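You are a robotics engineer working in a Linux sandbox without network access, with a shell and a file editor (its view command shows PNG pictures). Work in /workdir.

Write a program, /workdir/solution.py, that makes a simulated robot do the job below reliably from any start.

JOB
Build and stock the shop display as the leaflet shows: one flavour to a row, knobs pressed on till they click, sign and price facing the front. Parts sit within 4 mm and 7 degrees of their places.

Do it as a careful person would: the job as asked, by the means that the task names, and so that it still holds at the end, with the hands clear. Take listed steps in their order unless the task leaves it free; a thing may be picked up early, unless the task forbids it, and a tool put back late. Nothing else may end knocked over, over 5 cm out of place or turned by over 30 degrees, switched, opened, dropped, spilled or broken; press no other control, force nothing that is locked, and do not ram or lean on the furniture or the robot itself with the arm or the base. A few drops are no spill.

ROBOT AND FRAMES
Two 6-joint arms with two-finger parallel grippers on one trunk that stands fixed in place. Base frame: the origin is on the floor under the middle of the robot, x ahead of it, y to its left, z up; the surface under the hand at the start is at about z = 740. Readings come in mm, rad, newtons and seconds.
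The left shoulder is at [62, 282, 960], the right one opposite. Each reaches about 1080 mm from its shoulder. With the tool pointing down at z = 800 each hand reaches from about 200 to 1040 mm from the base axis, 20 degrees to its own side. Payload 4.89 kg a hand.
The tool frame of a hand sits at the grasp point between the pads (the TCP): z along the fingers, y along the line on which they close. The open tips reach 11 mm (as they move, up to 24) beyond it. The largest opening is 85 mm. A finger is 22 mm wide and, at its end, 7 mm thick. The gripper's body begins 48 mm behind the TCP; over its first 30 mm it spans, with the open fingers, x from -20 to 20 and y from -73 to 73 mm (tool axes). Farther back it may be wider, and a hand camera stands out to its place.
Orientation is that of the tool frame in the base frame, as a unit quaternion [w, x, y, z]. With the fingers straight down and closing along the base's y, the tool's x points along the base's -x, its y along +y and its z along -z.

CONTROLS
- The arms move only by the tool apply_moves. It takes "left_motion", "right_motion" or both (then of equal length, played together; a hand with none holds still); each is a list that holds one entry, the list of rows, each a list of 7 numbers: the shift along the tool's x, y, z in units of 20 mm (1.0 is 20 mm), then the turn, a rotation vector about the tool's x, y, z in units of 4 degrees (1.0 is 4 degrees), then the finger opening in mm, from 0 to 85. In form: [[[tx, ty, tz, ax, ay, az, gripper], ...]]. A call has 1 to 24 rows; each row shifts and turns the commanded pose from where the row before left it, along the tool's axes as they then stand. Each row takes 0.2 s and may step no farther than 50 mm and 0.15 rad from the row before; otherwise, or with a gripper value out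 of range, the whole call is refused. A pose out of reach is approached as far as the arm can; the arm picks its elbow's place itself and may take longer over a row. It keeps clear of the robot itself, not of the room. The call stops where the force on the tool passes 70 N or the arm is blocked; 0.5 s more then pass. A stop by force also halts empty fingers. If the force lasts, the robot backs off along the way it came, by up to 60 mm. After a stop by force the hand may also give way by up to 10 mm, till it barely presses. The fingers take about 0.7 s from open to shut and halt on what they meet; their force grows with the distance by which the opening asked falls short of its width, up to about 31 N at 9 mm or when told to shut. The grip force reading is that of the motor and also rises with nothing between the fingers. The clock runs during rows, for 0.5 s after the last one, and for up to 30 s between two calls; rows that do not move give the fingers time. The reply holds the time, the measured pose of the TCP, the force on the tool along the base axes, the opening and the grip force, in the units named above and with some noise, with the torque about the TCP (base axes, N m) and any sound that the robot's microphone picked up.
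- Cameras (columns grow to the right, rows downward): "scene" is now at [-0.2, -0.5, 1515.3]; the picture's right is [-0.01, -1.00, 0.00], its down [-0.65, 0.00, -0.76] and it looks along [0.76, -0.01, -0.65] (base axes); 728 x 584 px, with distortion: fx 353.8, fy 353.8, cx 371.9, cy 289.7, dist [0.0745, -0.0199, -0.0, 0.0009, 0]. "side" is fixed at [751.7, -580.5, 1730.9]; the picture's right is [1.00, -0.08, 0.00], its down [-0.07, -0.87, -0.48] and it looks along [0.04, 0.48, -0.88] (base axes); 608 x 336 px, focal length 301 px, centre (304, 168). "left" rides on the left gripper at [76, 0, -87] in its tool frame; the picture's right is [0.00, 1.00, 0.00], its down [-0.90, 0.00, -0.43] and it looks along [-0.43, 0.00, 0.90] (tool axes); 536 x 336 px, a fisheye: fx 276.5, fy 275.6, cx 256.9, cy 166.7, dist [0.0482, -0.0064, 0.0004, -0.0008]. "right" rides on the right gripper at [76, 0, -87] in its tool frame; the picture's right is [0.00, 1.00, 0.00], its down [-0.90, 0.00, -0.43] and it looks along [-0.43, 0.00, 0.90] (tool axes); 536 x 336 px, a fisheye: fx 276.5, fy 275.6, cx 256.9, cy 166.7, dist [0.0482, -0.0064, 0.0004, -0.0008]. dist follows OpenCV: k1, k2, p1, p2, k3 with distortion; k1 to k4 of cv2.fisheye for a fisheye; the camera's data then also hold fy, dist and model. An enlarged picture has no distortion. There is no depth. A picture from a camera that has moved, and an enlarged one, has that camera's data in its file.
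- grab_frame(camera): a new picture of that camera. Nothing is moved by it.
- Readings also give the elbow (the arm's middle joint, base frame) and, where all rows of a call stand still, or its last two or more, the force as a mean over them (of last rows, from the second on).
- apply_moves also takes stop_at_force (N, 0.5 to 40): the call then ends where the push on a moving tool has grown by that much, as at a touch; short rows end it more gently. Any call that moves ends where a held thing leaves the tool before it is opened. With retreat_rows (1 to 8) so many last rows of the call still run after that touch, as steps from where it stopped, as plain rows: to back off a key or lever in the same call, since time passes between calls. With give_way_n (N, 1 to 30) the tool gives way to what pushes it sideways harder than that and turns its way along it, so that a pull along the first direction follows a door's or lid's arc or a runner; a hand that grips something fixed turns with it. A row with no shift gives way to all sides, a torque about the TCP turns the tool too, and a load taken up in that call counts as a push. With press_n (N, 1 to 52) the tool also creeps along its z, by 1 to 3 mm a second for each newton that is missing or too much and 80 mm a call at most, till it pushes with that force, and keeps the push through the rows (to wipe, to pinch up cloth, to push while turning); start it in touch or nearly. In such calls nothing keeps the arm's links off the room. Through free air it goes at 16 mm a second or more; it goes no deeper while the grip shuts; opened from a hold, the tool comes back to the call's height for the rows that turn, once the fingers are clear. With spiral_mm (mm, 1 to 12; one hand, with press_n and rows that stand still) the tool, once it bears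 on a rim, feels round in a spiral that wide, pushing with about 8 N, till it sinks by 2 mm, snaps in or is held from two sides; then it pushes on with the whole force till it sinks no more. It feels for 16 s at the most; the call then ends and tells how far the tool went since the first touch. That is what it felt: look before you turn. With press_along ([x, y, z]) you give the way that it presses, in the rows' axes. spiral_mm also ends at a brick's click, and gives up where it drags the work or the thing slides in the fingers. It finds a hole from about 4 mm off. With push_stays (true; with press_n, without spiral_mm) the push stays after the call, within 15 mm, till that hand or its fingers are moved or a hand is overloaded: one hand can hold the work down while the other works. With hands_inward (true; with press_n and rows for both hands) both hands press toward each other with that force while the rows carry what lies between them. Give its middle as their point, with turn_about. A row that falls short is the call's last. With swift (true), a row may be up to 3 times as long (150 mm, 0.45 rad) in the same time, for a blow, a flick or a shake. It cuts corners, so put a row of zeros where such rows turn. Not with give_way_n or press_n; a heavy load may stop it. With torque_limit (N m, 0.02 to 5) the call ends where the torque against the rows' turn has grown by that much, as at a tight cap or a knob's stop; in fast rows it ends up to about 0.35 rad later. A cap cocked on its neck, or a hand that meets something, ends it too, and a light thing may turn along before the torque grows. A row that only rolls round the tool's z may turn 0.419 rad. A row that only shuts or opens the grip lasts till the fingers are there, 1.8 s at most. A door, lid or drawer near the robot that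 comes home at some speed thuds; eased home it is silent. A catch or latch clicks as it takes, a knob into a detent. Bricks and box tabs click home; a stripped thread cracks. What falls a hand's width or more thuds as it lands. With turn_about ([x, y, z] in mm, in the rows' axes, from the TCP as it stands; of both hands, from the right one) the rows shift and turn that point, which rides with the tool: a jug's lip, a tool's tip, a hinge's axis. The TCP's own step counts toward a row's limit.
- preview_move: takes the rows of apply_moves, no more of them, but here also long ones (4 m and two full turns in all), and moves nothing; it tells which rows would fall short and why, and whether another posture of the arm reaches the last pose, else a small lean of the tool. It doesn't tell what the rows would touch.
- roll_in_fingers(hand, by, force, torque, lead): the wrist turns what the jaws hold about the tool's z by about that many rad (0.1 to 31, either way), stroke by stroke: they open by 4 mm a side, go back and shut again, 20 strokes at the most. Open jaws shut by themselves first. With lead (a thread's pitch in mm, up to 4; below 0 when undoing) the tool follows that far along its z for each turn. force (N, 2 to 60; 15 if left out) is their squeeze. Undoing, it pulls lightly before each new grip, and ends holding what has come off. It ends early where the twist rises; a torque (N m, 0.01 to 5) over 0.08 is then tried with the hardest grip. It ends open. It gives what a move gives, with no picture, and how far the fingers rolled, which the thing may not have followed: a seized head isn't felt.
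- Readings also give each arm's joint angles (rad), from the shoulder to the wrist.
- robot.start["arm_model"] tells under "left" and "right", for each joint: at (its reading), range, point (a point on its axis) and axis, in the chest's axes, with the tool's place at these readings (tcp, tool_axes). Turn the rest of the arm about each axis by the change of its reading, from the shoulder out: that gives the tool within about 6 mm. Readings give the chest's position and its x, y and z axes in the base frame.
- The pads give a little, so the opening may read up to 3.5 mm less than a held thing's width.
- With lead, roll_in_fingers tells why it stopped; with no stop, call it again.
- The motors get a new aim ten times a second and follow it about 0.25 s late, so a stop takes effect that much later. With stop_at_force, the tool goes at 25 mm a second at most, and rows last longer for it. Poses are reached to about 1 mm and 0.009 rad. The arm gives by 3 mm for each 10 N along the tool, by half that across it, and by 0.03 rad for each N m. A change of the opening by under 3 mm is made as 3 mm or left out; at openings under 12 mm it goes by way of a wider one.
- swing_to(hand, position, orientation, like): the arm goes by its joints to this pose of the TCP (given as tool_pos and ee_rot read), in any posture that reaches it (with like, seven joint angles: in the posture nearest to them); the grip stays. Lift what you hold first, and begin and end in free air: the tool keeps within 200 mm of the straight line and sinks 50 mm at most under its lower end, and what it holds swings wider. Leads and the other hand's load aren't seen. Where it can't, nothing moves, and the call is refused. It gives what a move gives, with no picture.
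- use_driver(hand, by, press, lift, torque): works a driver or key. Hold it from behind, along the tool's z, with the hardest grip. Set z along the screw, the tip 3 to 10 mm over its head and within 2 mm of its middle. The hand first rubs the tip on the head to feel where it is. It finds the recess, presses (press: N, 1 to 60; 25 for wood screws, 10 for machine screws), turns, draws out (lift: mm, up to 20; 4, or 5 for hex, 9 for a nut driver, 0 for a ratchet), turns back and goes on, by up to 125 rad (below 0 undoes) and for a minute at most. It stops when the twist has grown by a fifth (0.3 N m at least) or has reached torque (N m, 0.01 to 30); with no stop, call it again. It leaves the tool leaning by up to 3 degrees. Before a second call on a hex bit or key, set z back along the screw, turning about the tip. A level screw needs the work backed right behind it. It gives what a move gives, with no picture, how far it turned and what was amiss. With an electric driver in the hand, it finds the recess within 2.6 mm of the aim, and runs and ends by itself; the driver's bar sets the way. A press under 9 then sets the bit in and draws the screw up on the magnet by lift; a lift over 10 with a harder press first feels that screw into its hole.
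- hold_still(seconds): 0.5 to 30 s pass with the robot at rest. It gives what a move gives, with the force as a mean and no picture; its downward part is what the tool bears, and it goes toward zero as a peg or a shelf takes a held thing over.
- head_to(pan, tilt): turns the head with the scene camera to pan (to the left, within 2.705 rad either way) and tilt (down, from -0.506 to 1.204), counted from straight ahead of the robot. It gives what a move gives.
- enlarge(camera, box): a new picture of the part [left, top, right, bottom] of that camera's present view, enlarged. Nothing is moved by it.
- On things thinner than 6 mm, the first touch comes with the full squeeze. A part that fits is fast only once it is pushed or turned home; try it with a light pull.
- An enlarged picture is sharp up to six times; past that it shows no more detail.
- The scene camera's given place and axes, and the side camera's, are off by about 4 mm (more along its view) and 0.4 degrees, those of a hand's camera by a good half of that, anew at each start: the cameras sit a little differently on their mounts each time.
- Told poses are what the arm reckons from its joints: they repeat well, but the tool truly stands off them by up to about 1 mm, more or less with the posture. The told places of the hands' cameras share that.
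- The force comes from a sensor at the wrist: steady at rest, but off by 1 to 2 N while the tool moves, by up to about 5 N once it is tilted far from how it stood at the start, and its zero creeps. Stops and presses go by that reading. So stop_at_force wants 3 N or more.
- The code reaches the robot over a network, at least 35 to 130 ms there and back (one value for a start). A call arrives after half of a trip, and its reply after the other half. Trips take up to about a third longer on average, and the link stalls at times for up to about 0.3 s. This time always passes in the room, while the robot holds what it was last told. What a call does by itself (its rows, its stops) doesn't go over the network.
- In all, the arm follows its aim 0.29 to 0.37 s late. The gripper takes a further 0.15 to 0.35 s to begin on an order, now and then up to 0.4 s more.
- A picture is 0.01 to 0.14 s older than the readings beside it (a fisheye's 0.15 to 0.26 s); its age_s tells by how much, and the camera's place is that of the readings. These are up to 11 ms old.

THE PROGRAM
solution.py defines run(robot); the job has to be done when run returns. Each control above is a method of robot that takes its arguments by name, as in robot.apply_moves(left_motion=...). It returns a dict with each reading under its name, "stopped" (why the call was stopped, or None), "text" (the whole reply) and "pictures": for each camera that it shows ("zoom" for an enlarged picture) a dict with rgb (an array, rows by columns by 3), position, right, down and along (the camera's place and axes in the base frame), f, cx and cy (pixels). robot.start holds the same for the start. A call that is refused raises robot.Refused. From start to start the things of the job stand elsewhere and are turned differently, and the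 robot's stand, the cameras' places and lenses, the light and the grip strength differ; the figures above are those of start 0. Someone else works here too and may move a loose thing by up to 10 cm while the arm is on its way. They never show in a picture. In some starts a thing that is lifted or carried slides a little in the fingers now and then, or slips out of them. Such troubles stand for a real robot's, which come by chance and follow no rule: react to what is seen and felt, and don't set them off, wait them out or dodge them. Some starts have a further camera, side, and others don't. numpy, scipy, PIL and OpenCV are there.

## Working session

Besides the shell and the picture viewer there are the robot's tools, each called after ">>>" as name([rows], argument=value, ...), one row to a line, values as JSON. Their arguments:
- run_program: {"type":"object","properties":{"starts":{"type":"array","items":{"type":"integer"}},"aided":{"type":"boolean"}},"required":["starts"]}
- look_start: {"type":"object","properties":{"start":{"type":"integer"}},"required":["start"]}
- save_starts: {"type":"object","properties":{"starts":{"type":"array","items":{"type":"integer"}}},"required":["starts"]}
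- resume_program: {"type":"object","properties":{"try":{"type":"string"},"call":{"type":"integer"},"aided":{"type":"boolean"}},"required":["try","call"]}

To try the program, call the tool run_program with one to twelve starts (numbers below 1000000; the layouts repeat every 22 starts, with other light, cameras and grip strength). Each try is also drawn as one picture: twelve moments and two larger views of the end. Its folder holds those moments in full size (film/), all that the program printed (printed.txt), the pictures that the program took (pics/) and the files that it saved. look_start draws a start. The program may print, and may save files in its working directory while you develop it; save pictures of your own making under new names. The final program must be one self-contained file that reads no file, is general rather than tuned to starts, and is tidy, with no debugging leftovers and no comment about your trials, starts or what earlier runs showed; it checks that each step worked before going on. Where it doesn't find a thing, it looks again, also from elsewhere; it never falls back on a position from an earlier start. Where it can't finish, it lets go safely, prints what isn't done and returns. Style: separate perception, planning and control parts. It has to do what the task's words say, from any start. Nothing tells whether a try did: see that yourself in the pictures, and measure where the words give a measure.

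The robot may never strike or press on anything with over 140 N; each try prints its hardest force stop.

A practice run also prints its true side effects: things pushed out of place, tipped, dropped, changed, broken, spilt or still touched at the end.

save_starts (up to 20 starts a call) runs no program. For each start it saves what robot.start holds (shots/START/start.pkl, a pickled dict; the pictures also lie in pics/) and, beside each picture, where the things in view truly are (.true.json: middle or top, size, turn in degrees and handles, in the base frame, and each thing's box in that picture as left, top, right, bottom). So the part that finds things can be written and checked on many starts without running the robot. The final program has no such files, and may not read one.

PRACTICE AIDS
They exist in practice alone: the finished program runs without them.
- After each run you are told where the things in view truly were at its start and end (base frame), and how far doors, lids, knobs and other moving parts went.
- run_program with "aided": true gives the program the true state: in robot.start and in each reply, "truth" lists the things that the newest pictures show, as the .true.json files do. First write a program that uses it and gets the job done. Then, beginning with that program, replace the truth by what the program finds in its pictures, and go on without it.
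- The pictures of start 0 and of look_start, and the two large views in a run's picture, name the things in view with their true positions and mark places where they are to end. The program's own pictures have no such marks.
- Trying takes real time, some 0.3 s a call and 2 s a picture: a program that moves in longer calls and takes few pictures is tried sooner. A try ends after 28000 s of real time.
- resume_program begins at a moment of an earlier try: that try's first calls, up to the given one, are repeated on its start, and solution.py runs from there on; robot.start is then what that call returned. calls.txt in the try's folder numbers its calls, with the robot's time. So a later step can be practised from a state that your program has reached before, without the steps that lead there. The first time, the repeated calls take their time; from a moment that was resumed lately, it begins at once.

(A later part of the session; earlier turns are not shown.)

```bash
cd /workdir && cat src/e_planning.py
```

```text
# ======================================================================================
# Planning: grips
# ======================================================================================

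APPROACH_GAP, RELEASE_GAP = 12.0, 6.0
LIFT = 65.0

# Ways to pinch each kind: x and height of the point between the pads, lowest height that the
# pads may reach down to, width, direction of closing (0 is along the part's y), and cost.
PINCHES = {
    SHORT_POST: [(0, 15, 3.5, 24, 0, 0), (0, 19, 7, 24, 0, 0.6)],
    TALL_POST: [(0, 42, 24, 24, 0, 0), (0, 50, 36, 24, 0, 0.5)],
    KNOB: [(0, 12, 3.5, 22, 0, 0)],
    SHELF: [(0, 8, 1.5, 58, 0, 0), (-22, 8, 1.5, 58, 0, 1.5), (22, 8, 1.5, 58, 0, 1.5)],
    SIGN: [(x, 100, 80, 12, yaw, abs(x) / 20) for x in (0, -25, 25) for yaw in (0, np.pi)],
    PRICE: [(x, 25, low, 14, yaw, cost) for yaw in (0, np.pi)
            for x, low, cost in ((0, 11, 0), (-28, 12, 0.3), (28, 12, 0.3), (-28, 19, 0.8), (28, 19, 0.8))],
    **{kind: [(0, 46, 31, 52, 0, 0), (0, 47, 36, 52, 0, 0.5)] for kind in TUBS}}

# The same for fallen parts: x and height, how far the tips reach past that point, width, direction.
FALLEN_PINCHES = {
    SHORT_POST: [(0, 15, 4, 24, 0)],
    TALL_POST: [(0, 36, 4, 24, 0)],
    KNOB: [(0, 11, 2.5, 22, 0)],
    SHELF: [],
    SIGN: [(x, 36, 2, 10, yaw) for x in (-PEG_X, PEG_X) for yaw in (-np.pi / 2, np.pi / 2)],
    PRICE: [(0, 19, -2.5, 80, yaw) for yaw in (-np.pi / 2, np.pi / 2)],
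    **{kind: [(0, 46, 10, 52, 0), (0, 24, 10, 47, 0)] for kind in TUBS}}


@dataclass(eq=False)
class Grip:
    """The tool's pose in the frame of the part that it holds."""
    tool: np.ndarray
    width: float
    cost: float = 0.0


def pinch(point, depth, width, yaw, tilt):
    return tool_poses([*point, yaw, 0, tilt]) @ shift(z=depth - tip_reach(width))


def pinch_depth(room, tilt):
    """How far the tips may reach past a point that has so much room below it."""
    return min((room - PAD_HALF_WIDTH * abs(np.sin(tilt))) / np.cos(tilt), 22)


@lru_cache(maxsize=None)
def hand_spheres(opening):
    return np.vstack([solid.spheres() for solid in finger_solids(opening)]
                     + [solid.spheres(1.1) for solid in HAND_SOLIDS + [CAMERA_GUARD]])


def spares_the_part(kind, grip):
    """Whether only the pads touch a part in a grip."""
    spheres = hand_spheres(round(grip.width + 1))
    margins = np.where(spheres[:, 2] < -45, 5.0, -0.5)
    return clearance(kind.solids, transform(grip.tool[None], spheres[:, :3]), spheres[:, 3] + margins)[0] > 0


@lru_cache(maxsize=None)
def grips_of(kind, upright=True):
    if upright:
        grips = [Grip(pinch((x, 0, height), depth, width, yaw, tilt), width, cost + (tilt / (28 * DEG)) ** 2)
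                 for x, height, lowest, width, yaw, cost in PINCHES[kind] for tilt in np.arange(-48, 49, 8) * DEG
                 if (depth := pinch_depth(height - lowest, tilt)) > 2]
    else:
        grips = [Grip(pinch((x, 0, height), depth, width, yaw, side * tilt * DEG), width)
                 for x, height, depth, width, yaw in FALLEN_PINCHES[kind]
                 for tilt in (42, 48, 70, 90, 110, 132, 138) for side in (-1, 1)]
    return [grip for grip in grips if spares_the_part(kind, grip)]


def lift_height(kind):
    """How far a part is lifted straight up before it is carried off."""
    return {SIGN: 36.0, SHELF: 48.0}.get(kind, LIFT)


def hand_gaps(arm, tools, opening, obstacles, limit=30.0):
    """For each tool pose, the least gap between hand or wrist and the obstacles; 0 on the table."""
    spheres = hand_spheres(round(opening))
    link_centres, link_radii = arm.link_spheres(tools)
    centres = np.concatenate([transform(tools, spheres[:, :3]), link_centres], 1)
    radii = np.r_[spheres[:, 3], link_radii]
    over_table = centres[..., 2] - radii - TABLE - np.r_[6.0 * (spheres[:, 2] < -45), 20 + 0 * link_radii]
    return np.where(over_table.min(1) > 0.5, clearance(obstacles, centres, radii, limit), 0.0)


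def part_gaps(kind, poses, obstacles, limit=30.0):
    return clearance(obstacles, transform(poses, kind.spheres[:, :3]), kind.spheres[:, 3], limit)


def stance_costs(arm, tools, opening, lift, obstacles):
    """Cost of each tool pose, from the room and the reach that it has when rising straight up."""
    slack = np.minimum(arm.slack(tools), arm.slack(raised(tools, lift)))
    gaps = np.where((slack > 0) & (tools[:, 2, 2] < -0.55), 14.0, 0.0)
    for height in lift * np.array([0, 0.15, 0.35, 0.65, 1]):
        alive = np.flatnonzero(gaps > 0.8)
        if len(alive):
            gaps[alive] = np.minimum(gaps[alive], hand_gaps(arm, raised(tools[alive], height), opening, obstacles, 14.0))
    joints = arm.solve(tools)
    costs = (8 / np.maximum(gaps + 0.5, 1) + np.maximum(1 - slack / 30, 0) ** 2
             + 0.15 * joints["roll"] ** 2 + 0.5 * joints["splay"] ** 2)
    return np.where(gaps > 0.8, costs, np.inf)


def best_stances(arm, grips, poses, spare_opening, lift, obstacles):
    """For each grip, the least cost over the part's possible poses and the pose that has it."""
    tools = poses[None] @ np.array([grip.tool for grip in grips])[:, None]
    widths = np.array([grip.width for grip in grips])
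    costs = np.zeros(tools.shape[:2])
    for width in np.unique(widths):
        opening = min(width + spare_opening, FULL_OPENING)
        found = stance_costs(arm, tools[widths == width].reshape(-1, 4, 4), opening, lift, obstacles)
        costs[widths == width] = found.reshape(-1, len(poses))
    return costs.min(1), poses[costs.argmin(1)]


# ======================================================================================
# Planning: paths
# ======================================================================================

def along_path(waypoints, step, turn_step):
    """Rows of tool coordinates through the waypoints, the first left out."""
    rows = []
    for start, end in zip(waypoints, waypoints[1:]):
        count = max(length((end - start)[:3]) / step, np.abs(end - start)[3:].sum() / turn_step)
        if count > 1e-3:
            rows += list(np.linspace(start, end, int(np.ceil(count)) + 1)[1:])
    return np.array(rows or waypoints[-1:])


def exit_waypoints(arm, start, height, spare):
    """Straight up as far as the arm reaches, then up to the height and in till there is reach to spare."""
    column = np.tile(start, (12, 1))
    column[:, 2] = np.linspace(start[2], height, 12)
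    reached = np.cumprod(arm.slack(tool_poses(column)) > 0).sum()
    inward = np.r_[unit(arm.shoulder[:2] - start[:2]), np.zeros(4)]
    row = column[-1] + np.arange(0, 400, 8)[:, None] * inward
    return [column[max(reached - 1, 0)], row[np.argmax(arm.slack(tool_poses(row)) > spare)]]


def plan_path(arm, start, goal, opening, obstacles, load=None):
    """Waypoints from one tool pose to another, or None.  A load is a kind and its pose in the tool."""
    def gaps(waypoints):
        tools = tool_poses(np.vstack([waypoints[0], along_path(waypoints, 12, 0.07)]))
        if arm.slack(tools[1:]).min() < -2:
            return -1.0
        found = hand_gaps(arm, tools, opening, obstacles).min()
        if load:
            poses = tools @ load[1]
            over_table = transform(poses, load[0].corners)[..., 2].min() - TABLE
            found = min(found, part_gaps(load[0], poses, obstacles).min(), over_table)
        return found

    start, goal = arm.coordinates(start), arm.coordinates(goal)
    at_start, at_goal = gaps([start, start]), gaps([goal, goal])
    if length((goal - start)[:3]) < 40 and gaps([start, goal]) > min(at_start, at_goal, 12) - 1:
        return [start, goal]
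    best, best_merit = None, -np.inf
    for rise, spare in itertools.product((0, 25, 50, 80, 115, 155, 200), (4, 70, 170)):
        height = max(start[2], goal[2]) + rise
        out, back = (exit_waypoints(arm, end, height, spare) for end in (start, goal))
        crossing = gaps([out[1], back[1]])
        merit = min(crossing, 24) - 0.01 * rise - 0.005 * spare
        if crossing < 4 or merit <= best_merit:
            continue
        if gaps([start] + out) > min(at_start - 1, 5) and gaps([goal] + back) > min(at_goal - 1, 5):
            best, best_merit = [start] + out + back[::-1] + [goal], merit
            if crossing >= 24:
                break
    return best


def viewpoint(arm, target, distance, yaw):
    """A tool pose from which the hand's camera sees a point, leaning no more than the reach demands."""
    outward = unit(np.r_[target[:2] - arm.shoulder[:2], 0])
    upright = tool_poses([0, 0, 0, np.arctan2(outward[1], outward[0]) + yaw, 0, 0])
    for lean in np.arange(0, 42, 3) * DEG:
        tool = turn(np.cross(outward, EZ) * lean) @ upright
        camera = tool @ CAMERA_IN_TOOL
        tool[:3, 3] = target - distance * camera[:3, :3] @ unit(np.array([0, -0.15, 1])) - camera[:3, 3]
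        if arm.slack(tool[None])[0] > 15:
            return tool
    return None


def parking_pose(arm):
    return tool_poses([480, -600 * arm.inward, TABLE + 310, 0, 0, 0])


# ======================================================================================
# Planning: moving the parts and the base
# ======================================================================================

@dataclass(eq=False)
class Transfer:
    """One arm takes a thing, which is in the pose start, with a grip and brings it to the pose end."""
    arm: Kinematics
    thing: Thing
    grip: Grip
    start: np.ndarray
    end: np.ndarray
    cost: float
    spare_opening: float = APPROACH_GAP


def tipped_toward(thing, point, lean):
    """The pose of the sign when it is tipped on its feet toward a point."""
    side = np.sign(transform(inverse(thing.pose), point)[1])
    return thing.pose @ turn(EX * -side * lean, np.array([0, side * 14.0, 0]))


class Planner:
    """Chooses arms, grips, free spots on the table and the base's place."""

    def __init__(self, world, arms):
        self.world, self.arms = world, arms
        self.reserved, self.moved_aside = [], []

    def obstacles(self, *but):
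        """The solids of all other things; the loose sign, which tips at a touch, is given a wide berth."""
        tippy = self.world.loose(SIGN)
        return [solid.grown(5.0 * (thing in tippy)) for thing in self.world.others(*but) for solid in thing.solids()]

    def pickups(self, arm, thing, obstacles):
        """For each grip: the cost of taking the thing with it, the thing's pose and the spare opening."""
        kind, grips = thing.kind, grips_of(thing.kind, thing.upright)
        ways = [(equivalents(kind, thing.pose), APPROACH_GAP, 0.0)]
        if kind is SIGN and thing.upright:
            ways += [(tipped_toward(thing, arm.shoulder, lean * DEG)[None], 26 + 3.4 * lean, 1 + lean / 5)
                     for lean in (5, 9, 13, 17)]
        best = [(np.inf, None, 0.0)] * len(grips)
        for poses, spare, extra in ways:
            column = np.array([raised(poses[0], height) for height in np.linspace(10, lift_height(kind), 6)])
            if grips and part_gaps(kind, column, solids_of(self.world.others(thing, *self.world.display()))).min() > -2:
                costs, chosen = best_stances(arm, grips, poses, spare, lift_height(kind), obstacles)
                best = [min(old, (cost + extra, pose, spare), key=lambda way: way[0])
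                        for old, cost, pose in zip(best, costs, chosen)]
        return best

    def transfers(self, thing, ends, arms):
        """The ways to bring a thing to any of the poses, the cheapest first."""
        kind, obstacles, found = thing.kind, self.obstacles(thing), []
        for arm in arms:
            usable = [(grip, way) for grip, way in zip(grips_of(kind, thing.upright), self.pickups(arm, thing, obstacles))
                      if np.isfinite(way[0])]
            if not usable:
                continue
            costs, poses = best_stances(arm, [grip for grip, _ in usable], ends, RELEASE_GAP, lift_height(kind), obstacles)
            found += [Transfer(arm, thing, grip, start, end, grip.cost + pick_cost + cost, spare)
                      for (grip, (pick_cost, start, spare)), cost, end in zip(usable, costs, poses) if np.isfinite(cost)]
        return sorted(found, key=lambda transfer: transfer.cost)

    def first_with_path(self, transfers):
        for transfer in transfers[:8]:
            kind, grip = transfer.thing.kind, transfer.grip
            start, end = (raised(pose @ grip.tool, lift_height(kind)) for pose in (transfer.start, transfer.end))
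            if plan_path(transfer.arm, start, end, grip.width, self.obstacles(transfer.thing), (kind, inverse(grip.tool))):
                return transfer
        return None

    def direct(self, thing, place):
        return self.first_with_path(self.transfers(thing, equivalents(thing.kind, self.world.goal(place)), self.arms))

    def free_spots(self, thing, arms, rest, count=4):
        """Poses on the table with room around them that are handy for the arms, the best first.

        A part that is to lie on its side points at the robot, ready to be stood up.
        """
        kind, table = thing.kind, self.world.table
        if abs(rest[2, 2]) < 0.5:
            yaws = [np.pi - np.arctan2(rest[1, 2], rest[0, 2])]
        else:
            yaws = yaw_of(self.world.base.pose) + np.array([0, np.pi / 2] if kind.period else [0])
        spots = lattice(*[np.arange(low, high, 14.0) for low, high in zip(table.min(0), table.max(0))], yaws)
        farthest = np.max([length(spots[:, :2] - arm.shoulder[:2]) for arm in arms], 0)
        poses, farthest = resting(spots[farthest < 960], rest), farthest[farthest < 960]
        footprint = kind.corners[transform(rest, kind.corners)[:, 2] < 4]
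        margins = inside_by(table, transform(poses, footprint)).min(1)
        gaps = part_gaps(kind, poses, self.obstacles(thing) + self.reserved, 50.0 if thing.upright else 110.0)
        costs = (60 / np.maximum(gaps, 1) + 40 / np.maximum(margins, 1) + (np.maximum(farthest - 780, 0) / 110) ** 2
                 + length(poses[:, :2, 3] - thing.pose[:2, 3]) / 700)
        costs[(gaps < 12) | (margins < 15)] = np.inf
        chosen = []
        while len(chosen) < count and np.isfinite(costs.min()):
            chosen.append(poses[costs.argmin()])
            costs[length(poses[:, :2, 3] - chosen[-1][:2, 3]) < 50] = np.inf
        return chosen

    def set_aside(self, thing, later_arm=None):
        """A transfer to a free spot, from which the given arm can take the thing later.

        A fallen part is stood up or, where that takes two steps, laid on its side.
        """
        kind = thing.kind
        rests = kind.rests[:1] if thing.upright else [rest for rest in kind.rests if rest[2, 2] > -0.5]
        arms = sorted(self.arms, key=lambda arm: length(arm.shoulder - thing.middle()))
        for rest, arm in itertools.product(rests, arms):
            for spot in self.free_spots(thing, [arm, later_arm or arm], rest):
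                ends = equivalents(kind, spot)
                if rest[2, 2] > 0.5 and (kind is PRICE or kind is SIGN and not thing.upright):
                    ends = np.array([spot, spot @ turn(EZ * np.pi)])
                if transfer := self.first_with_path(self.transfers(thing, ends, [arm])):
                    return transfer
        return None

    def drop_off(self, arm):
        """A transfer that takes what an arm holds to a free spot, or None."""
        thing, grip = arm.load, Grip(inverse(arm.hold), arm.load_width)
        rest = min(thing.kind.rests, key=lambda rest: length(rest[2, :3] - thing.pose[2, :3]))
        for spot in self.free_spots(thing, [arm], rest, 8):
            costs, ends = best_stances(arm, [grip], equivalents(thing.kind, spot), RELEASE_GAP,
                                       lift_height(thing.kind), self.obstacles(thing))
            if np.isfinite(costs[0]):
                return Transfer(arm, thing, grip, thing.pose, ends[0], costs[0])
        return None

    def placing_arm(self, place):
        """The arm that gets a part into a place most easily."""
        kind, obstacles = place.kind, solids_of(self.world.display())
        grips, poses = grips_of(kind), equivalents(kind, self.world.goal(place))
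        return min(self.arms, key=lambda arm: np.min(
            best_stances(arm, grips, poses, RELEASE_GAP, lift_height(kind), obstacles)[0] + [grip.cost for grip in grips]))

    def blockers(self, thing):
        """The loose parts near a thing, first those without which the hands would get at it."""
        def frees(other):
            obstacles = self.obstacles(thing, other)
            return any(np.isfinite(way[0]) for arm in self.arms for way in self.pickups(arm, thing, obstacles))

        gaps = {other: part_gaps(thing.kind, thing.pose[None], other.solids(), 130.0)[0]
                for other in self.world.loose(*PINCHES) if other is not thing and self.moved_aside.count(other) < 2}
        near = sorted((other for other in gaps if gaps[other] < 130), key=gaps.get)
        return sorted(near[:5], key=lambda other: not frees(other))

    def next_transfer(self, place):
        """The next move toward filling a place, and whether it ends there."""
        goal = self.world.goal(place)
        things = sorted(self.world.loose(place.kind), key=lambda thing: length(thing.middle() - goal[:3, 3]))
        fallen, direct = [thing for thing in things if not thing.upright], []
        for thing in things:
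            if thing.upright and not any(transfer.cost < 7 for transfer in direct):
                direct += filter(None, [self.direct(thing, place)])
        best = min(direct, key=lambda transfer: transfer.cost, default=None)
        if best and best.cost < 11:
            return best, True
        arm = self.placing_arm(place)
        for thing in things:
            if thing in fallen or self.moved_aside.count(thing) < (1 if best else 2):
                transfer = self.set_aside(thing, arm)
                if transfer and (best is None or transfer.cost < best.cost - 2):
                    return transfer, False
        if best:
            return best, True
        blockers = [blocker for thing in things for blocker in self.blockers(thing)]
        return next(filter(None, map(self.set_aside, blockers)), None), False

    def stretch(self, poses):
        """How hard it is to reach the back row with the base in each of the poses."""
        left, right = sorted(self.arms, key=lambda arm: arm.inward)
        back_row = transform(poses, [(0, BACK_ROW, 0), (POCKET_XS[-1], BACK_ROW, 0)])[..., :2]
        return ((np.maximum(length(back_row[:, 0] - right.shoulder[:2]) - 855, 0) / 18) ** 2
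                + (np.maximum(length(back_row[:, 1] - left.shoulder[:2]) - 960, 0) / 30) ** 2)

    def base_goal(self):
        """Where the base should stand, and the solids that it sweeps on its way there.

        There it faces the robot and its back row is within easy reach; on the way it meets
        as few parts as may be.
        """
        world, start = self.world, self.world.base.pose
        facing = -np.pi / 2
        yaws = {facing, facing + np.clip(wrap(yaw_of(start) - facing), -8 * DEG, 8 * DEG)}
        spots = lattice(start[0, 3] + np.arange(-200, 41, 10), start[1, 3] + np.arange(-120, 121, 15), sorted(yaws))
        goals = resting(spots, np.eye(4))
        costs = (self.stretch(goals) + length(goals[:, :2, 3] - start[:2, 3]) / 150
                 + np.abs(wrap(yaw_of(goals) - yaw_of(start))))
        costs[inside_by(world.table, transform(goals, BASE.solids[0].corners())).min(1) < 12] = np.inf
        best = (np.inf, None)
        for index in np.argsort(costs)[:120]:
            if costs[index] >= best[0]:
                break
            penalties = [{LEAFLET: 100, SIGN: 6, SHELF: 3}.get(thing.kind, 1) for thing in self.in_the_way(goals[index])]
            best = min(best, (costs[index] + sum(penalties), goals[index]), key=lambda option: option[0])
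        return best[1]

    def base_track(self, goal):
        """Poses of the base as it slides to a goal and turns there."""
        start = self.world.base.pose
        first, last = (np.r_[pose[:2, 3], yaw_of(pose)] for pose in (start, goal))
        last[2] = first[2] + wrap(last[2] - first[2])
        corner = np.r_[last[:2], first[2]]
        slide = np.linspace(first, corner, int(length(corner - first) / 12) + 2)
        swivel = np.linspace(corner, last, int(abs(last[2] - first[2]) / 0.05) + 2)
        return resting(np.vstack([slide, swivel[1:]]), np.eye(4))

    def in_the_way(self, goal):
        """The things that the base would meet, or come closer to than is good, on its way to a goal."""
        track, board = self.base_track(goal), BASE.solids[0]
        backs = np.linalg.inv(track @ board.pose)
        found = []
        for thing in self.world.others(*self.world.display()):
            spheres = thing.kind.spheres[thing.kind.spheres[:, 2] < 50]
            local = transform(backs, transform(thing.pose, spheres[:, :3]))
            gaps = (length(np.maximum(np.abs(local[..., :2]) - board.half[:2], 0)) - spheres[:, 3]).min(1)
            if gaps.min() < min(12, gaps[0] - 2):
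                found.append(thing)
        return found

    def base_grip(self, goal):
        """An arm and a grip on the bridge between two pockets with which to slide the base."""
        track, options = self.base_track(goal), []
        obstacles = self.obstacles(self.world.base)
        for arm, x, yaw, tilt in itertools.product(self.arms, (-34, 34), (-np.pi / 2, np.pi / 2), np.arange(-16, 17, 8) * DEG):
            tool = pinch((x, BASE_ROW, BASE_HEIGHT - 2), pinch_depth(POCKET_DEPTH - 3.5, tilt), 25, yaw, tilt)
            tools = track @ tool
            rolls = arm.solve(tools)["roll"]
            if np.abs(np.diff(rolls)).max() < 1:
                cost = stance_costs(arm, tools, 45, LIFT, obstacles).max() + (tilt / (10 * DEG)) ** 2
                options.append(Transfer(arm, self.world.base, Grip(tool, 25), track[0], goal, cost, 18.0))
        best = min(options, key=lambda transfer: transfer.cost)
        return best if np.isfinite(best.cost) else None
```

```bash
cd /workdir && cat src/f_control.py src/z_debug.py; cat build.py ed.py tr.py lg.py sv.py
```

```text
# ======================================================================================
# Control: the arms
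# ======================================================================================

class Trouble(Exception):
    """A step did not go as it should."""


def pose_reading(reply, name):
    rotation = Rotation.from_quat(np.roll(reply[name + "_ee_rot"], -1))
    return make_pose(reply[name + "_tool_pos"], rotation.as_matrix())


class Arm(Kinematics):
    """Drives one arm and keeps its commanded pose, its readings and what it holds."""

    def __init__(self, robot, name):
        super().__init__(name, robot.start)
        self.robot = robot
        self.load = self.hold = self.firm_hold = self.load_width = None
        self.heard_click = False
        self.read(robot.start)
        self.command, self.opening = self.pose, FULL_OPENING

    def read(self, reply):
        self.pose = pose_reading(reply, self.name)
        self.gap = reply[self.name + "_finger_gap"]
        self.force = np.array(reply[self.name + "_wrist_force"])
        self.heard_click |= any(sound in str(reply.get("heard")) for sound in ("snap", "click"))
        if self.load:
            self.load.pose = self.pose @ self.hold

    def solids(self):
        return self.outline(self.pose, min(self.gap, FULL_OPENING))

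    def play(self, poses, rest=0, **options):
        """Commands the poses, a row each, and then some rows at rest; returns the last reply."""
        poses = list(poses)
        poses += (poses[-1:] or [self.command]) * rest
        for first in range(0, len(poses), 24):
            batch = poses[first:first + 24]
            steps = inverse(np.array([self.command] + batch[:-1])) @ np.array(batch)
            rows = np.c_[steps[:, :3, 3] / 20, rotvec_of(steps) / (4 * DEG), np.full(len(batch), self.opening)]
            reply = self.robot.apply_moves(**{self.name + "_motion": [rows.tolist()]}, **options)
            self.read(reply)
            self.command = self.pose if reply["stopped"] else batch[-1]
            trace(self, reply, options)  #D
            if self.load and (abs(self.gap - self.load_width) > 4 or "left the tool" in str(reply["stopped"])):
                raise Trouble(f"the {self.load.kind.name} slipped in the fingers")
            if reply["stopped"]:
                break
        return reply

    def travel(self, waypoints):
        """Goes through free air along the waypoints, easing in and out."""
        fine = np.vstack([self.coordinates(self.command), along_path(waypoints, 3.0, 0.009)])
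        picks, speed = [0], 0
        while picks[-1] < len(fine) - 1:
            left = len(fine) - 1 - picks[-1]
            speed = min(speed + 4, 13, int(np.sqrt(6 * left)) + 1, left)
            picks.append(picks[-1] + speed)
        reply = self.play(tool_poses(fine[picks[1:]]), rest=2)
        error = inverse(self.command) @ self.pose
        if length(error[:3, 3]) > 3 or length(rotvec_of(error)) > 0.02:
            self.command = self.pose
        if reply["stopped"]:
            raise Trouble(f"the {self.name} arm stopped: {reply['stopped']}")

    def glide(self, motion, step, rest=0, **options):
        """Moves the commanded pose by a small motion, given in the base frame, in rows of a given length."""
        start, end = self.command, motion @ self.command
        rotvec, way = rotvec_of(motion), (end - start)[:3, 3]
        count = int(max(length(way) / step, length(rotvec) / 0.04)) + 1
        poses = [shift(*way * part) @ turn(rotvec * part, start[:3, 3]) @ start
                 for part in np.arange(1, count + 1) / count]
        return self.play(poses, rest, **options)

    def settle(self, goal, marks=((0, 0, 15),), tolerance=0.4, tries=5):
        """Brings marks that ride with the tool to where they are at the goal, going by the readings."""
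        marks, wanted = np.array(marks, float), transform(goal, marks)
        for attempt in range(tries):
            error = length(transform(self.pose, marks) - wanted).max()
            if error < tolerance * (1 + 0.25 * attempt):
                break
            motion = goal @ inverse(self.pose)
            if attempt:
                middle = transform(self.pose, marks).mean(0)
                rotvec = rotvec_of(motion) * 0.7 * (len(marks) > 1)
                motion = shift(*0.7 * (wanted.mean(0) - middle)) @ turn(rotvec, middle)
            reply = self.glide(motion, 10.0, rest=1)
            if reply["stopped"]:
                raise Trouble(f"the {self.name} arm stopped: {reply['stopped']}")
        note("settle", attempt, (transform(self.pose, marks) - wanted).ravel())  #D

    def rise(self, height, step=12.0):
        return self.glide(shift(z=height), step, rest=2)

    def feel_down(self, depth, force, step=2.5):
        """Goes straight down, but no farther than to a touch; tells whether it touched."""
        return bool(self.glide(shift(z=-depth), step, rest=2, stop_at_force=force)["stopped"])

    def press_down(self, force, **options):
        return self.play([], rest=8, press_n=force, press_along=(-self.pose[2, :3]).tolist(), **options)

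    def set_fingers(self, opening):
        opening, before = float(np.clip(opening, 0, FULL_OPENING)), self.opening
        self.opening = opening
        if opening != before:
            self.play([], rest=3)

    def take(self, thing, hold):
        self.load, self.hold, self.firm_hold, self.load_width = thing, hold, hold, self.gap
        thing.pose = self.pose @ hold

    def let_go(self, opening):
        self.load = None
        self.set_fingers(opening)


# development only
import pickle as _pickle
_D = dict(job=None, clock=0.0, n=0, file=None)
def _fmt(a):
    if isinstance(a, (float, np.floating)): return "%.2f" % a
    if isinstance(a, (np.ndarray, tuple)): return "[" + " ".join("%.1f" % v if abs(v) > 0.3 or isinstance(a, np.ndarray) else "%.3f" % v for v in np.ravel(a)) + "]"
    return str(a)
def note(*a):
    with open("log.txt", "a") as f: f.write("%.0f " % _D["clock"] + " ".join(_fmt(x) for x in a) + "\n")
def delta(frame, a, b):
    d = inverse(frame) @ b @ inverse(a) @ frame
    return np.r_[d[:3, 3], rotvec_of(d) / DEG]
import time as _time
_T0 = _time.time()
def trace(arm, reply, options):
    if reply["clock"] > 2200 or _time.time() - _T0 > 2400: raise SystemExit("watchdog")
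    _D["clock"] = reply["clock"]; _D["n"] += 1
    extra = {k: v for k, v in reply.items() if not k.startswith(("left", "right", "chest", "head", "stopped")) and k not in ("text", "clock", "pictures", "stopped", "truth")}
    with open("moves.txt", "a") as f:
        f.write("#%d %.1f %s %s %s gap %.1f F %s T %s %s %s %s\n" % (_D["n"], reply["clock"], arm.name[0], _fmt(arm.pose[:3, 3]), _fmt(arm.pose[:3, 3] - arm.command[:3, 3]), arm.gap, _fmt(arm.force), reply[arm.name + "_wrist_torque"], options or "", (reply["stopped"] or "")[:75], extra or ""))
    if extra or (reply["stopped"] and "stop_at_force" not in options): note("REPLY", reply["stopped"], extra)
def start_notes(job): _D["job"] = job
def snapshot(view):
    _D["n"] += 1; w = _D["job"].world
    note("pic", _D["n"], view.camera)
    with open("snaps.pkl", "ab") as f:
        _pickle.dump(dict(n=_D["n"], camera=view.camera, jpg=cv2.imencode(".jpg", view.rgb[..., ::-1], [1, 95])[1], pose=view.pose, f=view.focal, c=view.centre, tone=view.tone,
                          arms=[(a.name, a.pose, a.gap) for a in _D["job"].arms], table=w.table, held=w.things.index(w.held) if w.held in w.things else None,
                          fitted=[w.things.index(p.thing) if p.thing else None for p in w.places], things=[(t.kind.name, t.pose) for t in w.things]), f)
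import glob,sys
final=len(sys.argv)>1 and sys.argv[1]=='final'
s=''.join(open(f).read() for f in sorted(glob.glob('/workdir/src/*.py')) if not(final and 'z_debug' in f))
if final: s=''.join(l for l in s.splitlines(True) if not l.rstrip().endswith('#D'))
compile(s,'solution.py','exec'); open('/workdir/solution.py','w').write(s); print(s.count('\n'),'lines')
def sub(path, old, new):
    path='/workdir/src/'+path; s=open(path).read()
    assert s.count(old)==1, (path, old, s.count(old))
    open(path,'w').write(s.replace(old,new))
def between(path, start, end, new):
    path='/workdir/src/'+path; s=open(path).read()
    assert s.count(start)==1, (path, start, s.count(start))
    a=s.index(start); b=s.index(end,a) if end else len(s)
    open(path,'w').write(s[:a]+new+s[b:])
A,B,C,D,W,P,F,G='a_geometry.py b_kit.py c_robot.py d_perception.py d_world.py e_planning.py f_control.py g_job.py'.split()
# tr.py RUN: troubles and oddities of all starts of a run
import sys,re,glob
for d in sorted(glob.glob('/workdir/runs/%03d_start*'%int(sys.argv[1]))):
    L=open(d+'/log.txt').read().splitlines(); out=[]; worst=(0,'')
    for l in L:
        if 'TROUBLE' in l or re.search(r'plan .* False|push |press False|thud',l): out.append(re.sub(r'TROUBLE |\[.*| the','',l)[:70])
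        m=re.match(r'(\d+) insert (.*) (True|False) (\S+)',l)
        if m and not -2.5<float(m[4])<2.5 and 'knob' not in l: out.append('%s ins %s %s'%(m[1],m[2],m[4]))
        m=re.match(r'(\d+) seated (.*?) ([\d.]+) ([\d.]+)',l)
        if m: worst=max(worst,(float(m[3]),m[2]))
    print(d.split('_')[-1],worst,'; '.join(out[:int(sys.argv[2]) if len(sys.argv)>2 else 14]))
# lg.py RUN START [pattern]: compact log
import sys,re,glob
d=glob.glob('/workdir/runs/%03d_start%s'%(int(sys.argv[1]),sys.argv[2]))[0]
L=[l for l in open(d+'/log.txt').read().splitlines() if l[:1].isdigit()]
if len(sys.argv)>4:
    a,b=float(sys.argv[3]),float(sys.argv[4]); L=[l for l in L if a<=float(l.split()[0])<=b and (' found ' not in l or a>60)]
else:
    pat=sys.argv[3] if len(sys.argv)>3 else 'TROUBLE|plan|insert|spiral|press|seated|REPLY|gone|base goal'
    L=[l for l in L if re.search(pat,l)]
print('\n'.join(l[:int(__import__("os").environ.get("W",150))] for l in L))
# sv.py RUN START n[:m][e|r] ...   picture n with the things as known at picture m (default n); e: edges, r: raw
import os; os.path.exists("/workdir/pics/m.png") and os.remove("/workdir/pics/m.png")
from dev import *
r,s=int(sys.argv[1]),sys.argv[2]; S=snaps_upto(r,s,3000); ims=[]; H=int(os.environ.get('H',500)); C=int(os.environ.get('C',3))
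for a in sys.argv[3:]:
    mode=a[-1] if a[-1] in 'er' else ''; a=a.rstrip('er').split(':'); v=snap_view(S[int(a[0])]); W=snap_world(S[int(a[-1])])
    vis=[t for t in W.things if (t.middle()-v.eye)@v.pose[:3,2]>30 and t.kind is not LEAFLET]
    im=v.rgb.copy() if mode=='r' else draw_edges(v,vis,W.things) if mode=='e' else draw(v,vis)
    cv2.putText(im,a[0],(5,22),0,.8,(255,255,0),2); ims.append(im)
show(ims,C,H)
```

```bash
cd /workdir && cat src/g_job.py
```

```text
# ======================================================================================
# Control: getting about and looking around
# ======================================================================================

class Scout:
    """Moves the hands through free air and keeps the knowledge of the table up to date."""

    def __init__(self, robot):
        self.arms = [Arm(robot, name) for name in ("left", "right")]
        self.eyes = Eyes(robot, self.arms)
        self.world = World()
        self.planner = Planner(self.world, self.arms)

    def move(self, arm, goal):
        load = (arm.load.kind, arm.hold) if arm.load else None
        path = plan_path(arm, arm.command, goal, max(arm.gap, arm.opening), self.planner.obstacles(arm.load), load)
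        if path is None:
            raise Trouble(f"no free way for the {arm.name} arm")
        arm.travel(path)

    def park(self, *arms):
        for arm in arms:
            if length((arm.pose - parking_pose(arm))[:3, 3]) > 20:
                self.move(arm, parking_pose(arm))

    def go(self, arm, goal):
        """Takes an arm, with what it holds, to a pose, once the other is out of the way."""
        self.park(*(other for other in self.arms if other is not arm))
        self.move(arm, goal)

    def arms_by_nearness(self, point):
        return sorted(self.arms, key=lambda arm: length(arm.shoulder - point))

    def look_at(self, arm, target, distance, yaw=0.0):
        """A view of a point from a hand, at about that distance, or None if the hand can't get there."""
        for tool in (viewpoint(arm, target, distance + more, yaw) for more in (0, 45, 90)):
            if tool is not None and hand_gaps(arm, tool[None], FULL_OPENING, self.planner.obstacles())[0] > 20:
                self.go(arm, tool)
                arm.set_fingers(FULL_OPENING)
                return self.eyes.from_hand(arm)
        return None

    def look_around(self, target, distance):
        """Close views of a point from two sides."""
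        views = []
        for arm, yaw in itertools.product(self.arms_by_nearness(target), (-55, 55, 0, -110, 110)):
            if len(views) < 2:
                views += filter(None, [self.look_at(arm, target, distance, yaw * DEG)])
        if not views:
            raise Trouble("no hand gets near enough to look")
        return views

    def inspect(self, thing):
        """Makes sure which way up and round a part is."""
        views = self.look_around(thing.middle(), 210 + 0.4 * thing.kind.size.max())
        if not self.world.identify(views, thing):
            self.world.forget(thing, fallen=True)
            raise Trouble(f"the {thing.kind.name} is not seen from close by")

    def calibrate(self):
        """Finds the table and the parts, and tunes the cameras on the base."""
        world = self.world
        self.park(*self.arms)
        overview = self.eyes.overview()
        world.things, world.table = [], find_table(overview)
        world.find_missing(overview)
        if not world.base:
            raise Trouble("the base is not to be seen")
        views = [self.look_at(arm, world.base.middle(), 300, yaw * DEG) for arm in self.arms for yaw in (-60, 0, 60)]
        views = [view for view in views if view]
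        if not self.eyes.calibrate(world.base, views[1:] + views[:1] + [overview]):
            raise Trouble("the cameras don't agree on the base")
        world.things, world.table = [world.base], find_table(overview)
        for view in [overview] + views:
            world.find_missing(view)

    def survey(self):
        """Looks over the table from the head."""
        self.park(*self.arms)
        view = self.eyes.overview()
        if not self.world.display_stands(view) and not self.world.find_display(view):
            raise Trouble("the display is not to be seen")
        self.world.check_loose(view)

    def hunt(self, kinds):
        """Looks from the hands, all over the table, till all parts of these kinds are found."""
        middle = self.world.table.mean(0)
        for (x, yaw), y in itertools.product(((100, 0), (-170, 0), (160, 70), (-60, -70)), (-330, 0, 330)):
            if not set(kinds) & set(self.world.missing()):
                return
            target = np.r_[middle + (x, y), TABLE]
            view = self.look_at(self.arms_by_nearness(target)[0], target, 380, yaw * DEG)
            if view:
                self.world.check_loose(view)


# ======================================================================================
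# Control: handling the parts
# ======================================================================================

class Handler:
    """Picks parts up, and puts them down or into their places."""

    def __init__(self, scout):
        self.scout, self.eyes, self.world, self.planner = scout, scout.eyes, scout.world, scout.planner

    def check_target(self, arm, thing, tolerance):
        """Looks at a part from the hand; tells whether it still stands where it was expected."""
        expected = thing.pose
        if thing.kind is SIGN:
            span = thing.middle() + lattice((-150, 150), (-150, 150), (-60, 60))
            self.world.check_loose(self.eyes.from_head(span), thing.middle())
            if length((thing.pose - expected)[:3, 3]) < 4:
                thing.pose = expected
        view = self.eyes.from_hand(arm)
        if thing.kind is BASE:
            seen = self.world.fit_display([view])
            self.world.check_loose(view)
        else:
            seen = thing in self.world.check_loose(view, thing.middle())
        return seen and misfit(thing.kind, thing.pose, expected)[0] < tolerance

    def grasp(self, transfer):
        """Closes the fingers on a part; returns its pose in the tool's frame."""
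        arm, thing, grip = transfer.arm, transfer.thing, transfer.grip
        name, lift = thing.kind.name, lift_height(thing.kind)
        relative = inverse(thing.pose) @ transfer.start
        opening = arm.opening = min(grip.width + transfer.spare_opening, FULL_OPENING)
        self.scout.go(arm, raised(transfer.start @ grip.tool, lift))
        if not self.check_target(arm, thing, 12):
            raise Trouble(f"the {name} is not where it was")
        tool = thing.pose @ relative @ grip.tool
        if hand_gaps(arm, tool[None], opening, self.planner.obstacles(thing))[0] < 0.3:
            raise Trouble(f"no room to take the {name}")
        arm.settle(raised(tool, lift), tolerance=1.0, tries=1)
        if arm.feel_down(lift - 2, 7.0, 5.0) or not self.check_target(arm, thing, 3.5):
            arm.rise(tool[2, 3] + lift - arm.pose[2, 3])
            self.check_target(arm, thing, 0)
            raise Trouble(f"the {name} has moved")
        arm.settle(thing.pose @ relative @ grip.tool, tolerance=0.7, tries=2)
        hold = inverse(arm.pose) @ thing.pose @ relative
        arm.set_fingers(0)
        note("gripped", name, arm.gap, hold[:3, 3] - inverse(grip.tool)[:3, 3])  #D
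        if not grip.width - 5 < arm.gap < grip.width + 3:
            arm.set_fingers(opening)
            arm.rise(lift)
            if thing.kind is not BASE:
                self.world.forget(thing, fallen=True)
            raise Trouble(f"the fingers missed the {name}")
        return shift(y=-transform(hold @ grip.tool, EZ * 15)[1]) @ hold

    def pick(self, transfer):
        transfer.arm.take(transfer.thing, self.grasp(transfer))
        self.world.held = transfer.thing
        transfer.arm.rise(lift_height(transfer.thing.kind))

    def check_hold(self, arm, views):
        """Finds how the part sits in the fingers."""
        arm.load.pose = arm.pose @ arm.firm_hold
        seen, slid = self.world.fit_held(views, arm.pose)
        if not seen:
            raise Trouble(f"the {arm.load.kind.name} is not seen in the fingers")
        arm.hold = inverse(arm.pose) @ arm.load.pose
        if slid:
            arm.firm_hold = arm.hold

    def release(self, arm):
        lift = lift_height(arm.load.kind)
        self.world.held = None
        arm.let_go(arm.load_width + RELEASE_GAP)
        arm.rise(lift, 10.0)

    def put_down(self, transfer):
        """Stands the held part on the table."""
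        arm, thing, lift = transfer.arm, transfer.thing, lift_height(transfer.thing.kind)
        self.scout.go(arm, raised(transfer.end @ transfer.grip.tool, lift))
        if self.world.fit_held([self.eyes.from_hand(arm)], arm.pose)[0]:
            arm.hold = inverse(arm.pose) @ thing.pose
        arm.settle(raised(transfer.end, lift - 10) @ inverse(arm.hold), tolerance=1.0, tries=1)
        if not arm.feel_down(lift - 18, 8.0, 5.0):
            arm.feel_down(20, 5.0, 2.0)
        self.release(arm)
        thing.pose = shift(*(thing.pose - transfer.end)[:2, 3]) @ transfer.end
        thing.sure = transfer.start[2, 2] > 0.8 and thing.upright
        if not self.check_target(arm, thing, 12) and thing in self.world.things:
            thing.sure = False

    def views_of(self, arm, kind):
        """The hand's view and, for the long parts, the head's as well."""
        if kind not in (SHELF, SIGN):
            return [self.eyes.from_hand(arm)]
        return [self.eyes.from_hand(arm, 215), self.eyes.from_head(self.world.display_span(150 if kind is SHELF else 250))]

    def align(self, arm, place, twist, height):
        """Looks, and brings the held part to a height above its place; returns how far off it was."""
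        world = self.world
        views = self.views_of(arm, place.kind)
        if not world.fit_display(views) and not world.find_display(views[0]):
            raise Trouble("the display is not where it was")
        world.fit_seated(views, [support.thing for support in place.supports])
        self.check_hold(arm, views)
        goal = world.goal(place) @ twist
        ends = np.outer((-PEG_X, PEG_X) if place.kind in (SHELF, SIGN) else (0,), EX)
        off = length(transform(raised(goal, height), ends) - transform(arm.load.pose, ends)).max()
        above = arm.load.pose[2, 3] - goal[2, 3]
        if length((goal - arm.load.pose)[:2, 3]) > 12:
            self.scout.move(arm, raised(goal @ inverse(arm.hold), max(above, lift_height(place.kind))))
            return off
        if above > height + 5:
            arm.glide(raised(goal, above) @ inverse(arm.load.pose), 10.0)
            if arm.feel_down(above - height, 8.0, 5.0):
                arm.rise(8)
                return off
        arm.settle(raised(goal, height) @ inverse(arm.hold), transform(arm.hold, ends))
        return off

    def insert(self, arm, place, twist):
        """Lowers the held part into its place till it rests there."""
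        hover, tight = place.depth + 4, place.kind is KNOB
        for attempt in range(4):
            for _ in range(4):
                if self.align(arm, place, twist, hover) < 2.5:
                    break
            level = self.world.goal(place)[2, 3]
            touched = arm.feel_down(hover + 6, 6.0, 2.0)
            short = arm.load.pose[2, 3] - level
            note("insert", place.name, touched, short, arm.force)  #D
            if 2.5 < short < hover and (attempt or tight):
                arm.press_down(9.0, spiral_mm=4.0)
                short = arm.load.pose[2, 3] - level
                note("spiral", short)  #D
            if short < (4 if attempt or tight else 2.5):
                return
            arm.rise(max(hover - short, 5))
        raise Trouble(f"the {place.name} doesn't go in")

    def push_knob(self, arm, knob, stance):
        """Presses a knob home with the tips of the shut fingers."""
        tool = turn(swing(stance[:3, 2], -EZ), stance[:3, 3]) @ stance
        if arm.slack(raised(tool[None], LIFT))[0] < 5:
            tool = stance.copy()
        tool[:3, 3] = transform(knob.pose, EZ * KNOB.size[2]) - tool[:3, 2] * tip_reach(0)
        self.scout.go(arm, raised(tool, 50))
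        arm.set_fingers(0)
        if arm.feel_down(60, 6.0, 4.0):
            arm.press_down(45.0)
        note("push", arm.heard_click)  #D
        arm.rise(LIFT)
        arm.set_fingers(FULL_OPENING / 2)

    def check_seat(self, arm, thing, expected):
        """Finds where a part has come to rest, from more sides if in doubt; tells whether it was seen."""
        views = self.views_of(arm, thing.kind)
        self.world.fit_display(views)
        thing.pose = expected
        seen, sure = self.world.fit_placed(views, thing)
        if not sure:
            thing.pose = expected
            views = self.scout.look_around(thing.middle(), 230 + 0.4 * thing.kind.size.max())
            seen, _ = self.world.fit_placed(views, thing)
        return seen

    def fit(self, transfer, place):
        """Takes a part to its place and checks that it sits there."""
        arm, thing, world = transfer.arm, transfer.thing, self.world
        twist = inverse(world.goal(place)) @ transfer.end
        self.pick(transfer)
        self.scout.go(arm, raised(world.goal(place) @ twist @ transfer.grip.tool, lift_height(thing.kind)))
        arm.heard_click = False
        self.insert(arm, place, twist)
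        if place.kind is KNOB:
            arm.press_down(32.0)
            note("press", arm.heard_click, arm.load.pose[2, 3] - world.goal(place)[2, 3], arm.force)  #D
        self.release(arm)
        seen = self.check_seat(arm, thing, world.goal(place) @ twist)
        if place.kind is KNOB and seen and not arm.heard_click and length((thing.pose - world.goal(place))[:2, 3]) < 3:
            self.push_knob(arm, thing, transfer.end @ transfer.grip.tool)
            seen = self.check_seat(arm, thing, world.goal(place) @ twist)
        if place.kind is KNOB and arm.heard_click:
            thing.pose, place.clicked = world.goal(place), True
        elif not seen:
            world.forget(thing, fallen=True)
            raise Trouble(f"the {place.name} is not seen in its place")
        elif not world.in_place(thing, place):
            raise Trouble(f"the {place.name} doesn't sit right")
        place.thing = thing

    def slide_base(self, transfer):
        """Pinches the base between two pockets and draws it over the table."""
        arm, world = transfer.arm, self.world
        self.grasp(transfer)
        hold = inverse(arm.pose) @ world.base.pose
        track = self.planner.base_track(transfer.end) @ inverse(world.base.pose) @ arm.command
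        arm.play(tool_poses(along_path([arm.coordinates(pose) for pose in track], 5.0, 0.025)), rest=2, stop_at_force=20.0)
        world.move_display(arm.pose @ hold)
        arm.set_fingers(transfer.grip.width + transfer.spare_opening)
        arm.rise(LIFT)
        view = self.eyes.from_hand(arm)
        if not world.fit_display([view], 10.0) and not world.find_display(view):
            raise Trouble("the base is not where it was drawn")

    def free_hand(self, arm):
        """After a trouble: stands what the hand still holds on the table, or notes that it is lost."""
        thing, arm.load = arm.load, None
        arm.play([], rest=6)
        if arm.gap > 3:
            arm.take(thing, arm.hold)
            arm.rise(max(TABLE + 170 - arm.pose[2, 3], 10))
            if transfer := self.planner.drop_off(arm):
                self.put_down(transfer)
                return
            arm.feel_down(arm.pose[2, 3] - TABLE, 5.0, 5.0)
            self.release(arm)
        else:
            self.world.held = None
            arm.rise(25)
        self.world.forget(thing, fallen=True)


# ======================================================================================
# Control: the job
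# ======================================================================================

class Job:
    """Carries out the leaflet's steps in their order, and takes up the thread after a trouble."""

    PATIENCE = 16  # moves that may pass without one more part in its place

    def __init__(self, robot):
        self.scout = Scout(robot)
        self.handler = Handler(self.scout)
        self.setbacks, self.last_setback = (Trouble, robot.Refused), None
        self.arms, self.world, self.planner = self.scout.arms, self.scout.world, self.scout.planner
        self.calibrated = self.checked = False
        self.base_goal = None

    def put_aside(self, transfer):
        self.handler.pick(transfer)
        self.handler.put_down(transfer)
        self.planner.moved_aside.append(transfer.thing)

    def base_is_handy(self):
        pose = self.world.base.pose
        if self.base_goal is not None and misfit(BASE, pose, self.base_goal)[0] < 15:
            return misfit(BASE, pose, self.base_goal)[1] < 5 * DEG
        return self.planner.stretch(pose[None])[0] < 1 and abs(wrap(yaw_of(pose) + np.pi / 2)) < 12 * DEG

    def set_out_base(self):
        """One move toward having the base within reach and facing the robot."""
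        planner = self.planner
        goal = self.base_goal = planner.base_goal()
        note("base goal", goal[:2, 3], yaw_of(goal) / DEG)  #D
        in_the_way = planner.in_the_way(goal)
        if in_the_way:
            planner.reserved = [BASE.solids[0].moved(pose) for pose in planner.base_track(goal)]
            transfer = next(filter(None, map(planner.set_aside, in_the_way)), None)
            planner.reserved = []
            if transfer is None:
                raise Trouble("no room can be made for the base")
            self.put_aside(transfer)
        elif transfer := planner.base_grip(goal):
            self.handler.slide_base(transfer)

    def fill(self, place):
        """One move toward filling a place."""
        world, kind = self.world, place.kind
        if not world.loose(kind):
            self.scout.hunt([kind])
        if not world.loose(kind):
            world.upset.add(kind)
            raise Trouble(f"no {kind.name} is to be found")
        for thing in world.loose(kind):
            if not thing.sure:
                self.scout.inspect(thing)
        transfer, final = self.planner.next_transfer(place)
        if transfer is None:
            for thing in world.loose(kind):
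                thing.sure = False
            raise Trouble(f"no way to get at the {kind.name}")
        note("plan", place.name, final, transfer.thing.kind.name, transfer.arm.name, transfer.cost, transfer.arm.coordinates(transfer.end @ transfer.grip.tool)[3:] / DEG)  #D
        if final:
            self.handler.fit(transfer, place)
        else:
            self.put_aside(transfer)

    def check_display(self):
        """Looks the finished display over, and reopens the places whose parts don't sit right."""
        world = self.world
        self.scout.park(*self.arms)
        front = self.scout.eyes.from_head(world.display_span())
        views = self.scout.look_around(transform(world.base.pose, (0, 0, 60)), 340)
        world.fit_display(views + [front])
        carrying = [support for place in world.places for support in place.supports]
        for place in world.places:
            thing, expected = place.thing, place.thing.pose
            if place in carrying or place.clicked:
                continue
            if not world.fit_placed(views, thing)[1]:
                thing.pose = expected
                if not world.fit_placed(self.scout.look_around(thing.middle(), 250), thing)[0]:
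                    world.forget(thing, fallen=True)
                    continue
            if place.kind in (SIGN, PRICE) and world.faces_away(front, thing):
                thing.pose = thing.pose @ turn(EZ * np.pi)
            if not world.in_place(thing, place):
                place.thing = None
        self.checked = all(place.thing for place in world.places)

    def next_move(self):
        place = next((place for place in self.world.places if not place.thing), None)
        if not self.calibrated:
            self.scout.calibrate()
            self.calibrated = True
            self.scout.hunt(KIT)
        elif place is None:
            self.check_display()
        elif not self.base_is_handy() and not any(thing.kind in TUBS for thing in self.world.fitted()):
            self.set_out_base()
        else:
            self.fill(place)

    def free_hands(self):
        for arm in self.arms:
            if arm.load:
                self.handler.free_hand(arm)

    def recover(self, troubles):
        self.free_hands()
        for arm in self.arms:
            if troubles > 1 and arm.pose[2, 3] < TABLE + 200:
                arm.rise(30)
        if self.calibrated and (troubles > 1 or self.world.missing()):
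            self.scout.survey()

    def attempt(self, action, *arguments):
        """Carries out an action; tells whether it went without trouble."""
        try:
            action(*arguments)
        except self.setbacks as setback:
            note("TROUBLE", setback)  #D
            self.last_setback = setback
            return False
        return True

    def work(self):
        most, idle, troubles = 0, 0, 0
        while not self.checked and idle < self.PATIENCE:
            ready = not troubles or self.attempt(self.recover, troubles)
            troubles = 0 if ready and self.attempt(self.next_move) else troubles + 1
            fitted = len(self.world.fitted())
            most, idle = max(most, fitted), 0 if fitted > most else idle + 1

    def finish(self):
        """Lets go, clears the hands away and prints whatever isn't done."""
        reason = self.last_setback
        for _ in range(3):
            if self.attempt(self.free_hands) and self.attempt(self.scout.park, *self.arms):
                break
        places = self.world.places
        undone = [place.name + " not in its place" for place in places if not place.thing]
        undone += [place.name + " not heard to click" for place in places
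                   if place.kind is KNOB and place.thing and not place.clicked]
        if undone or not self.checked:
            print("Not done:", ", ".join(undone) or "the last check", f"(last trouble: {reason})")
        else:
            print("The display is built and stocked.")


def run(robot):
    job = Job(robot)
    start_notes(job)  #D
    job.work()
    job.finish()
```

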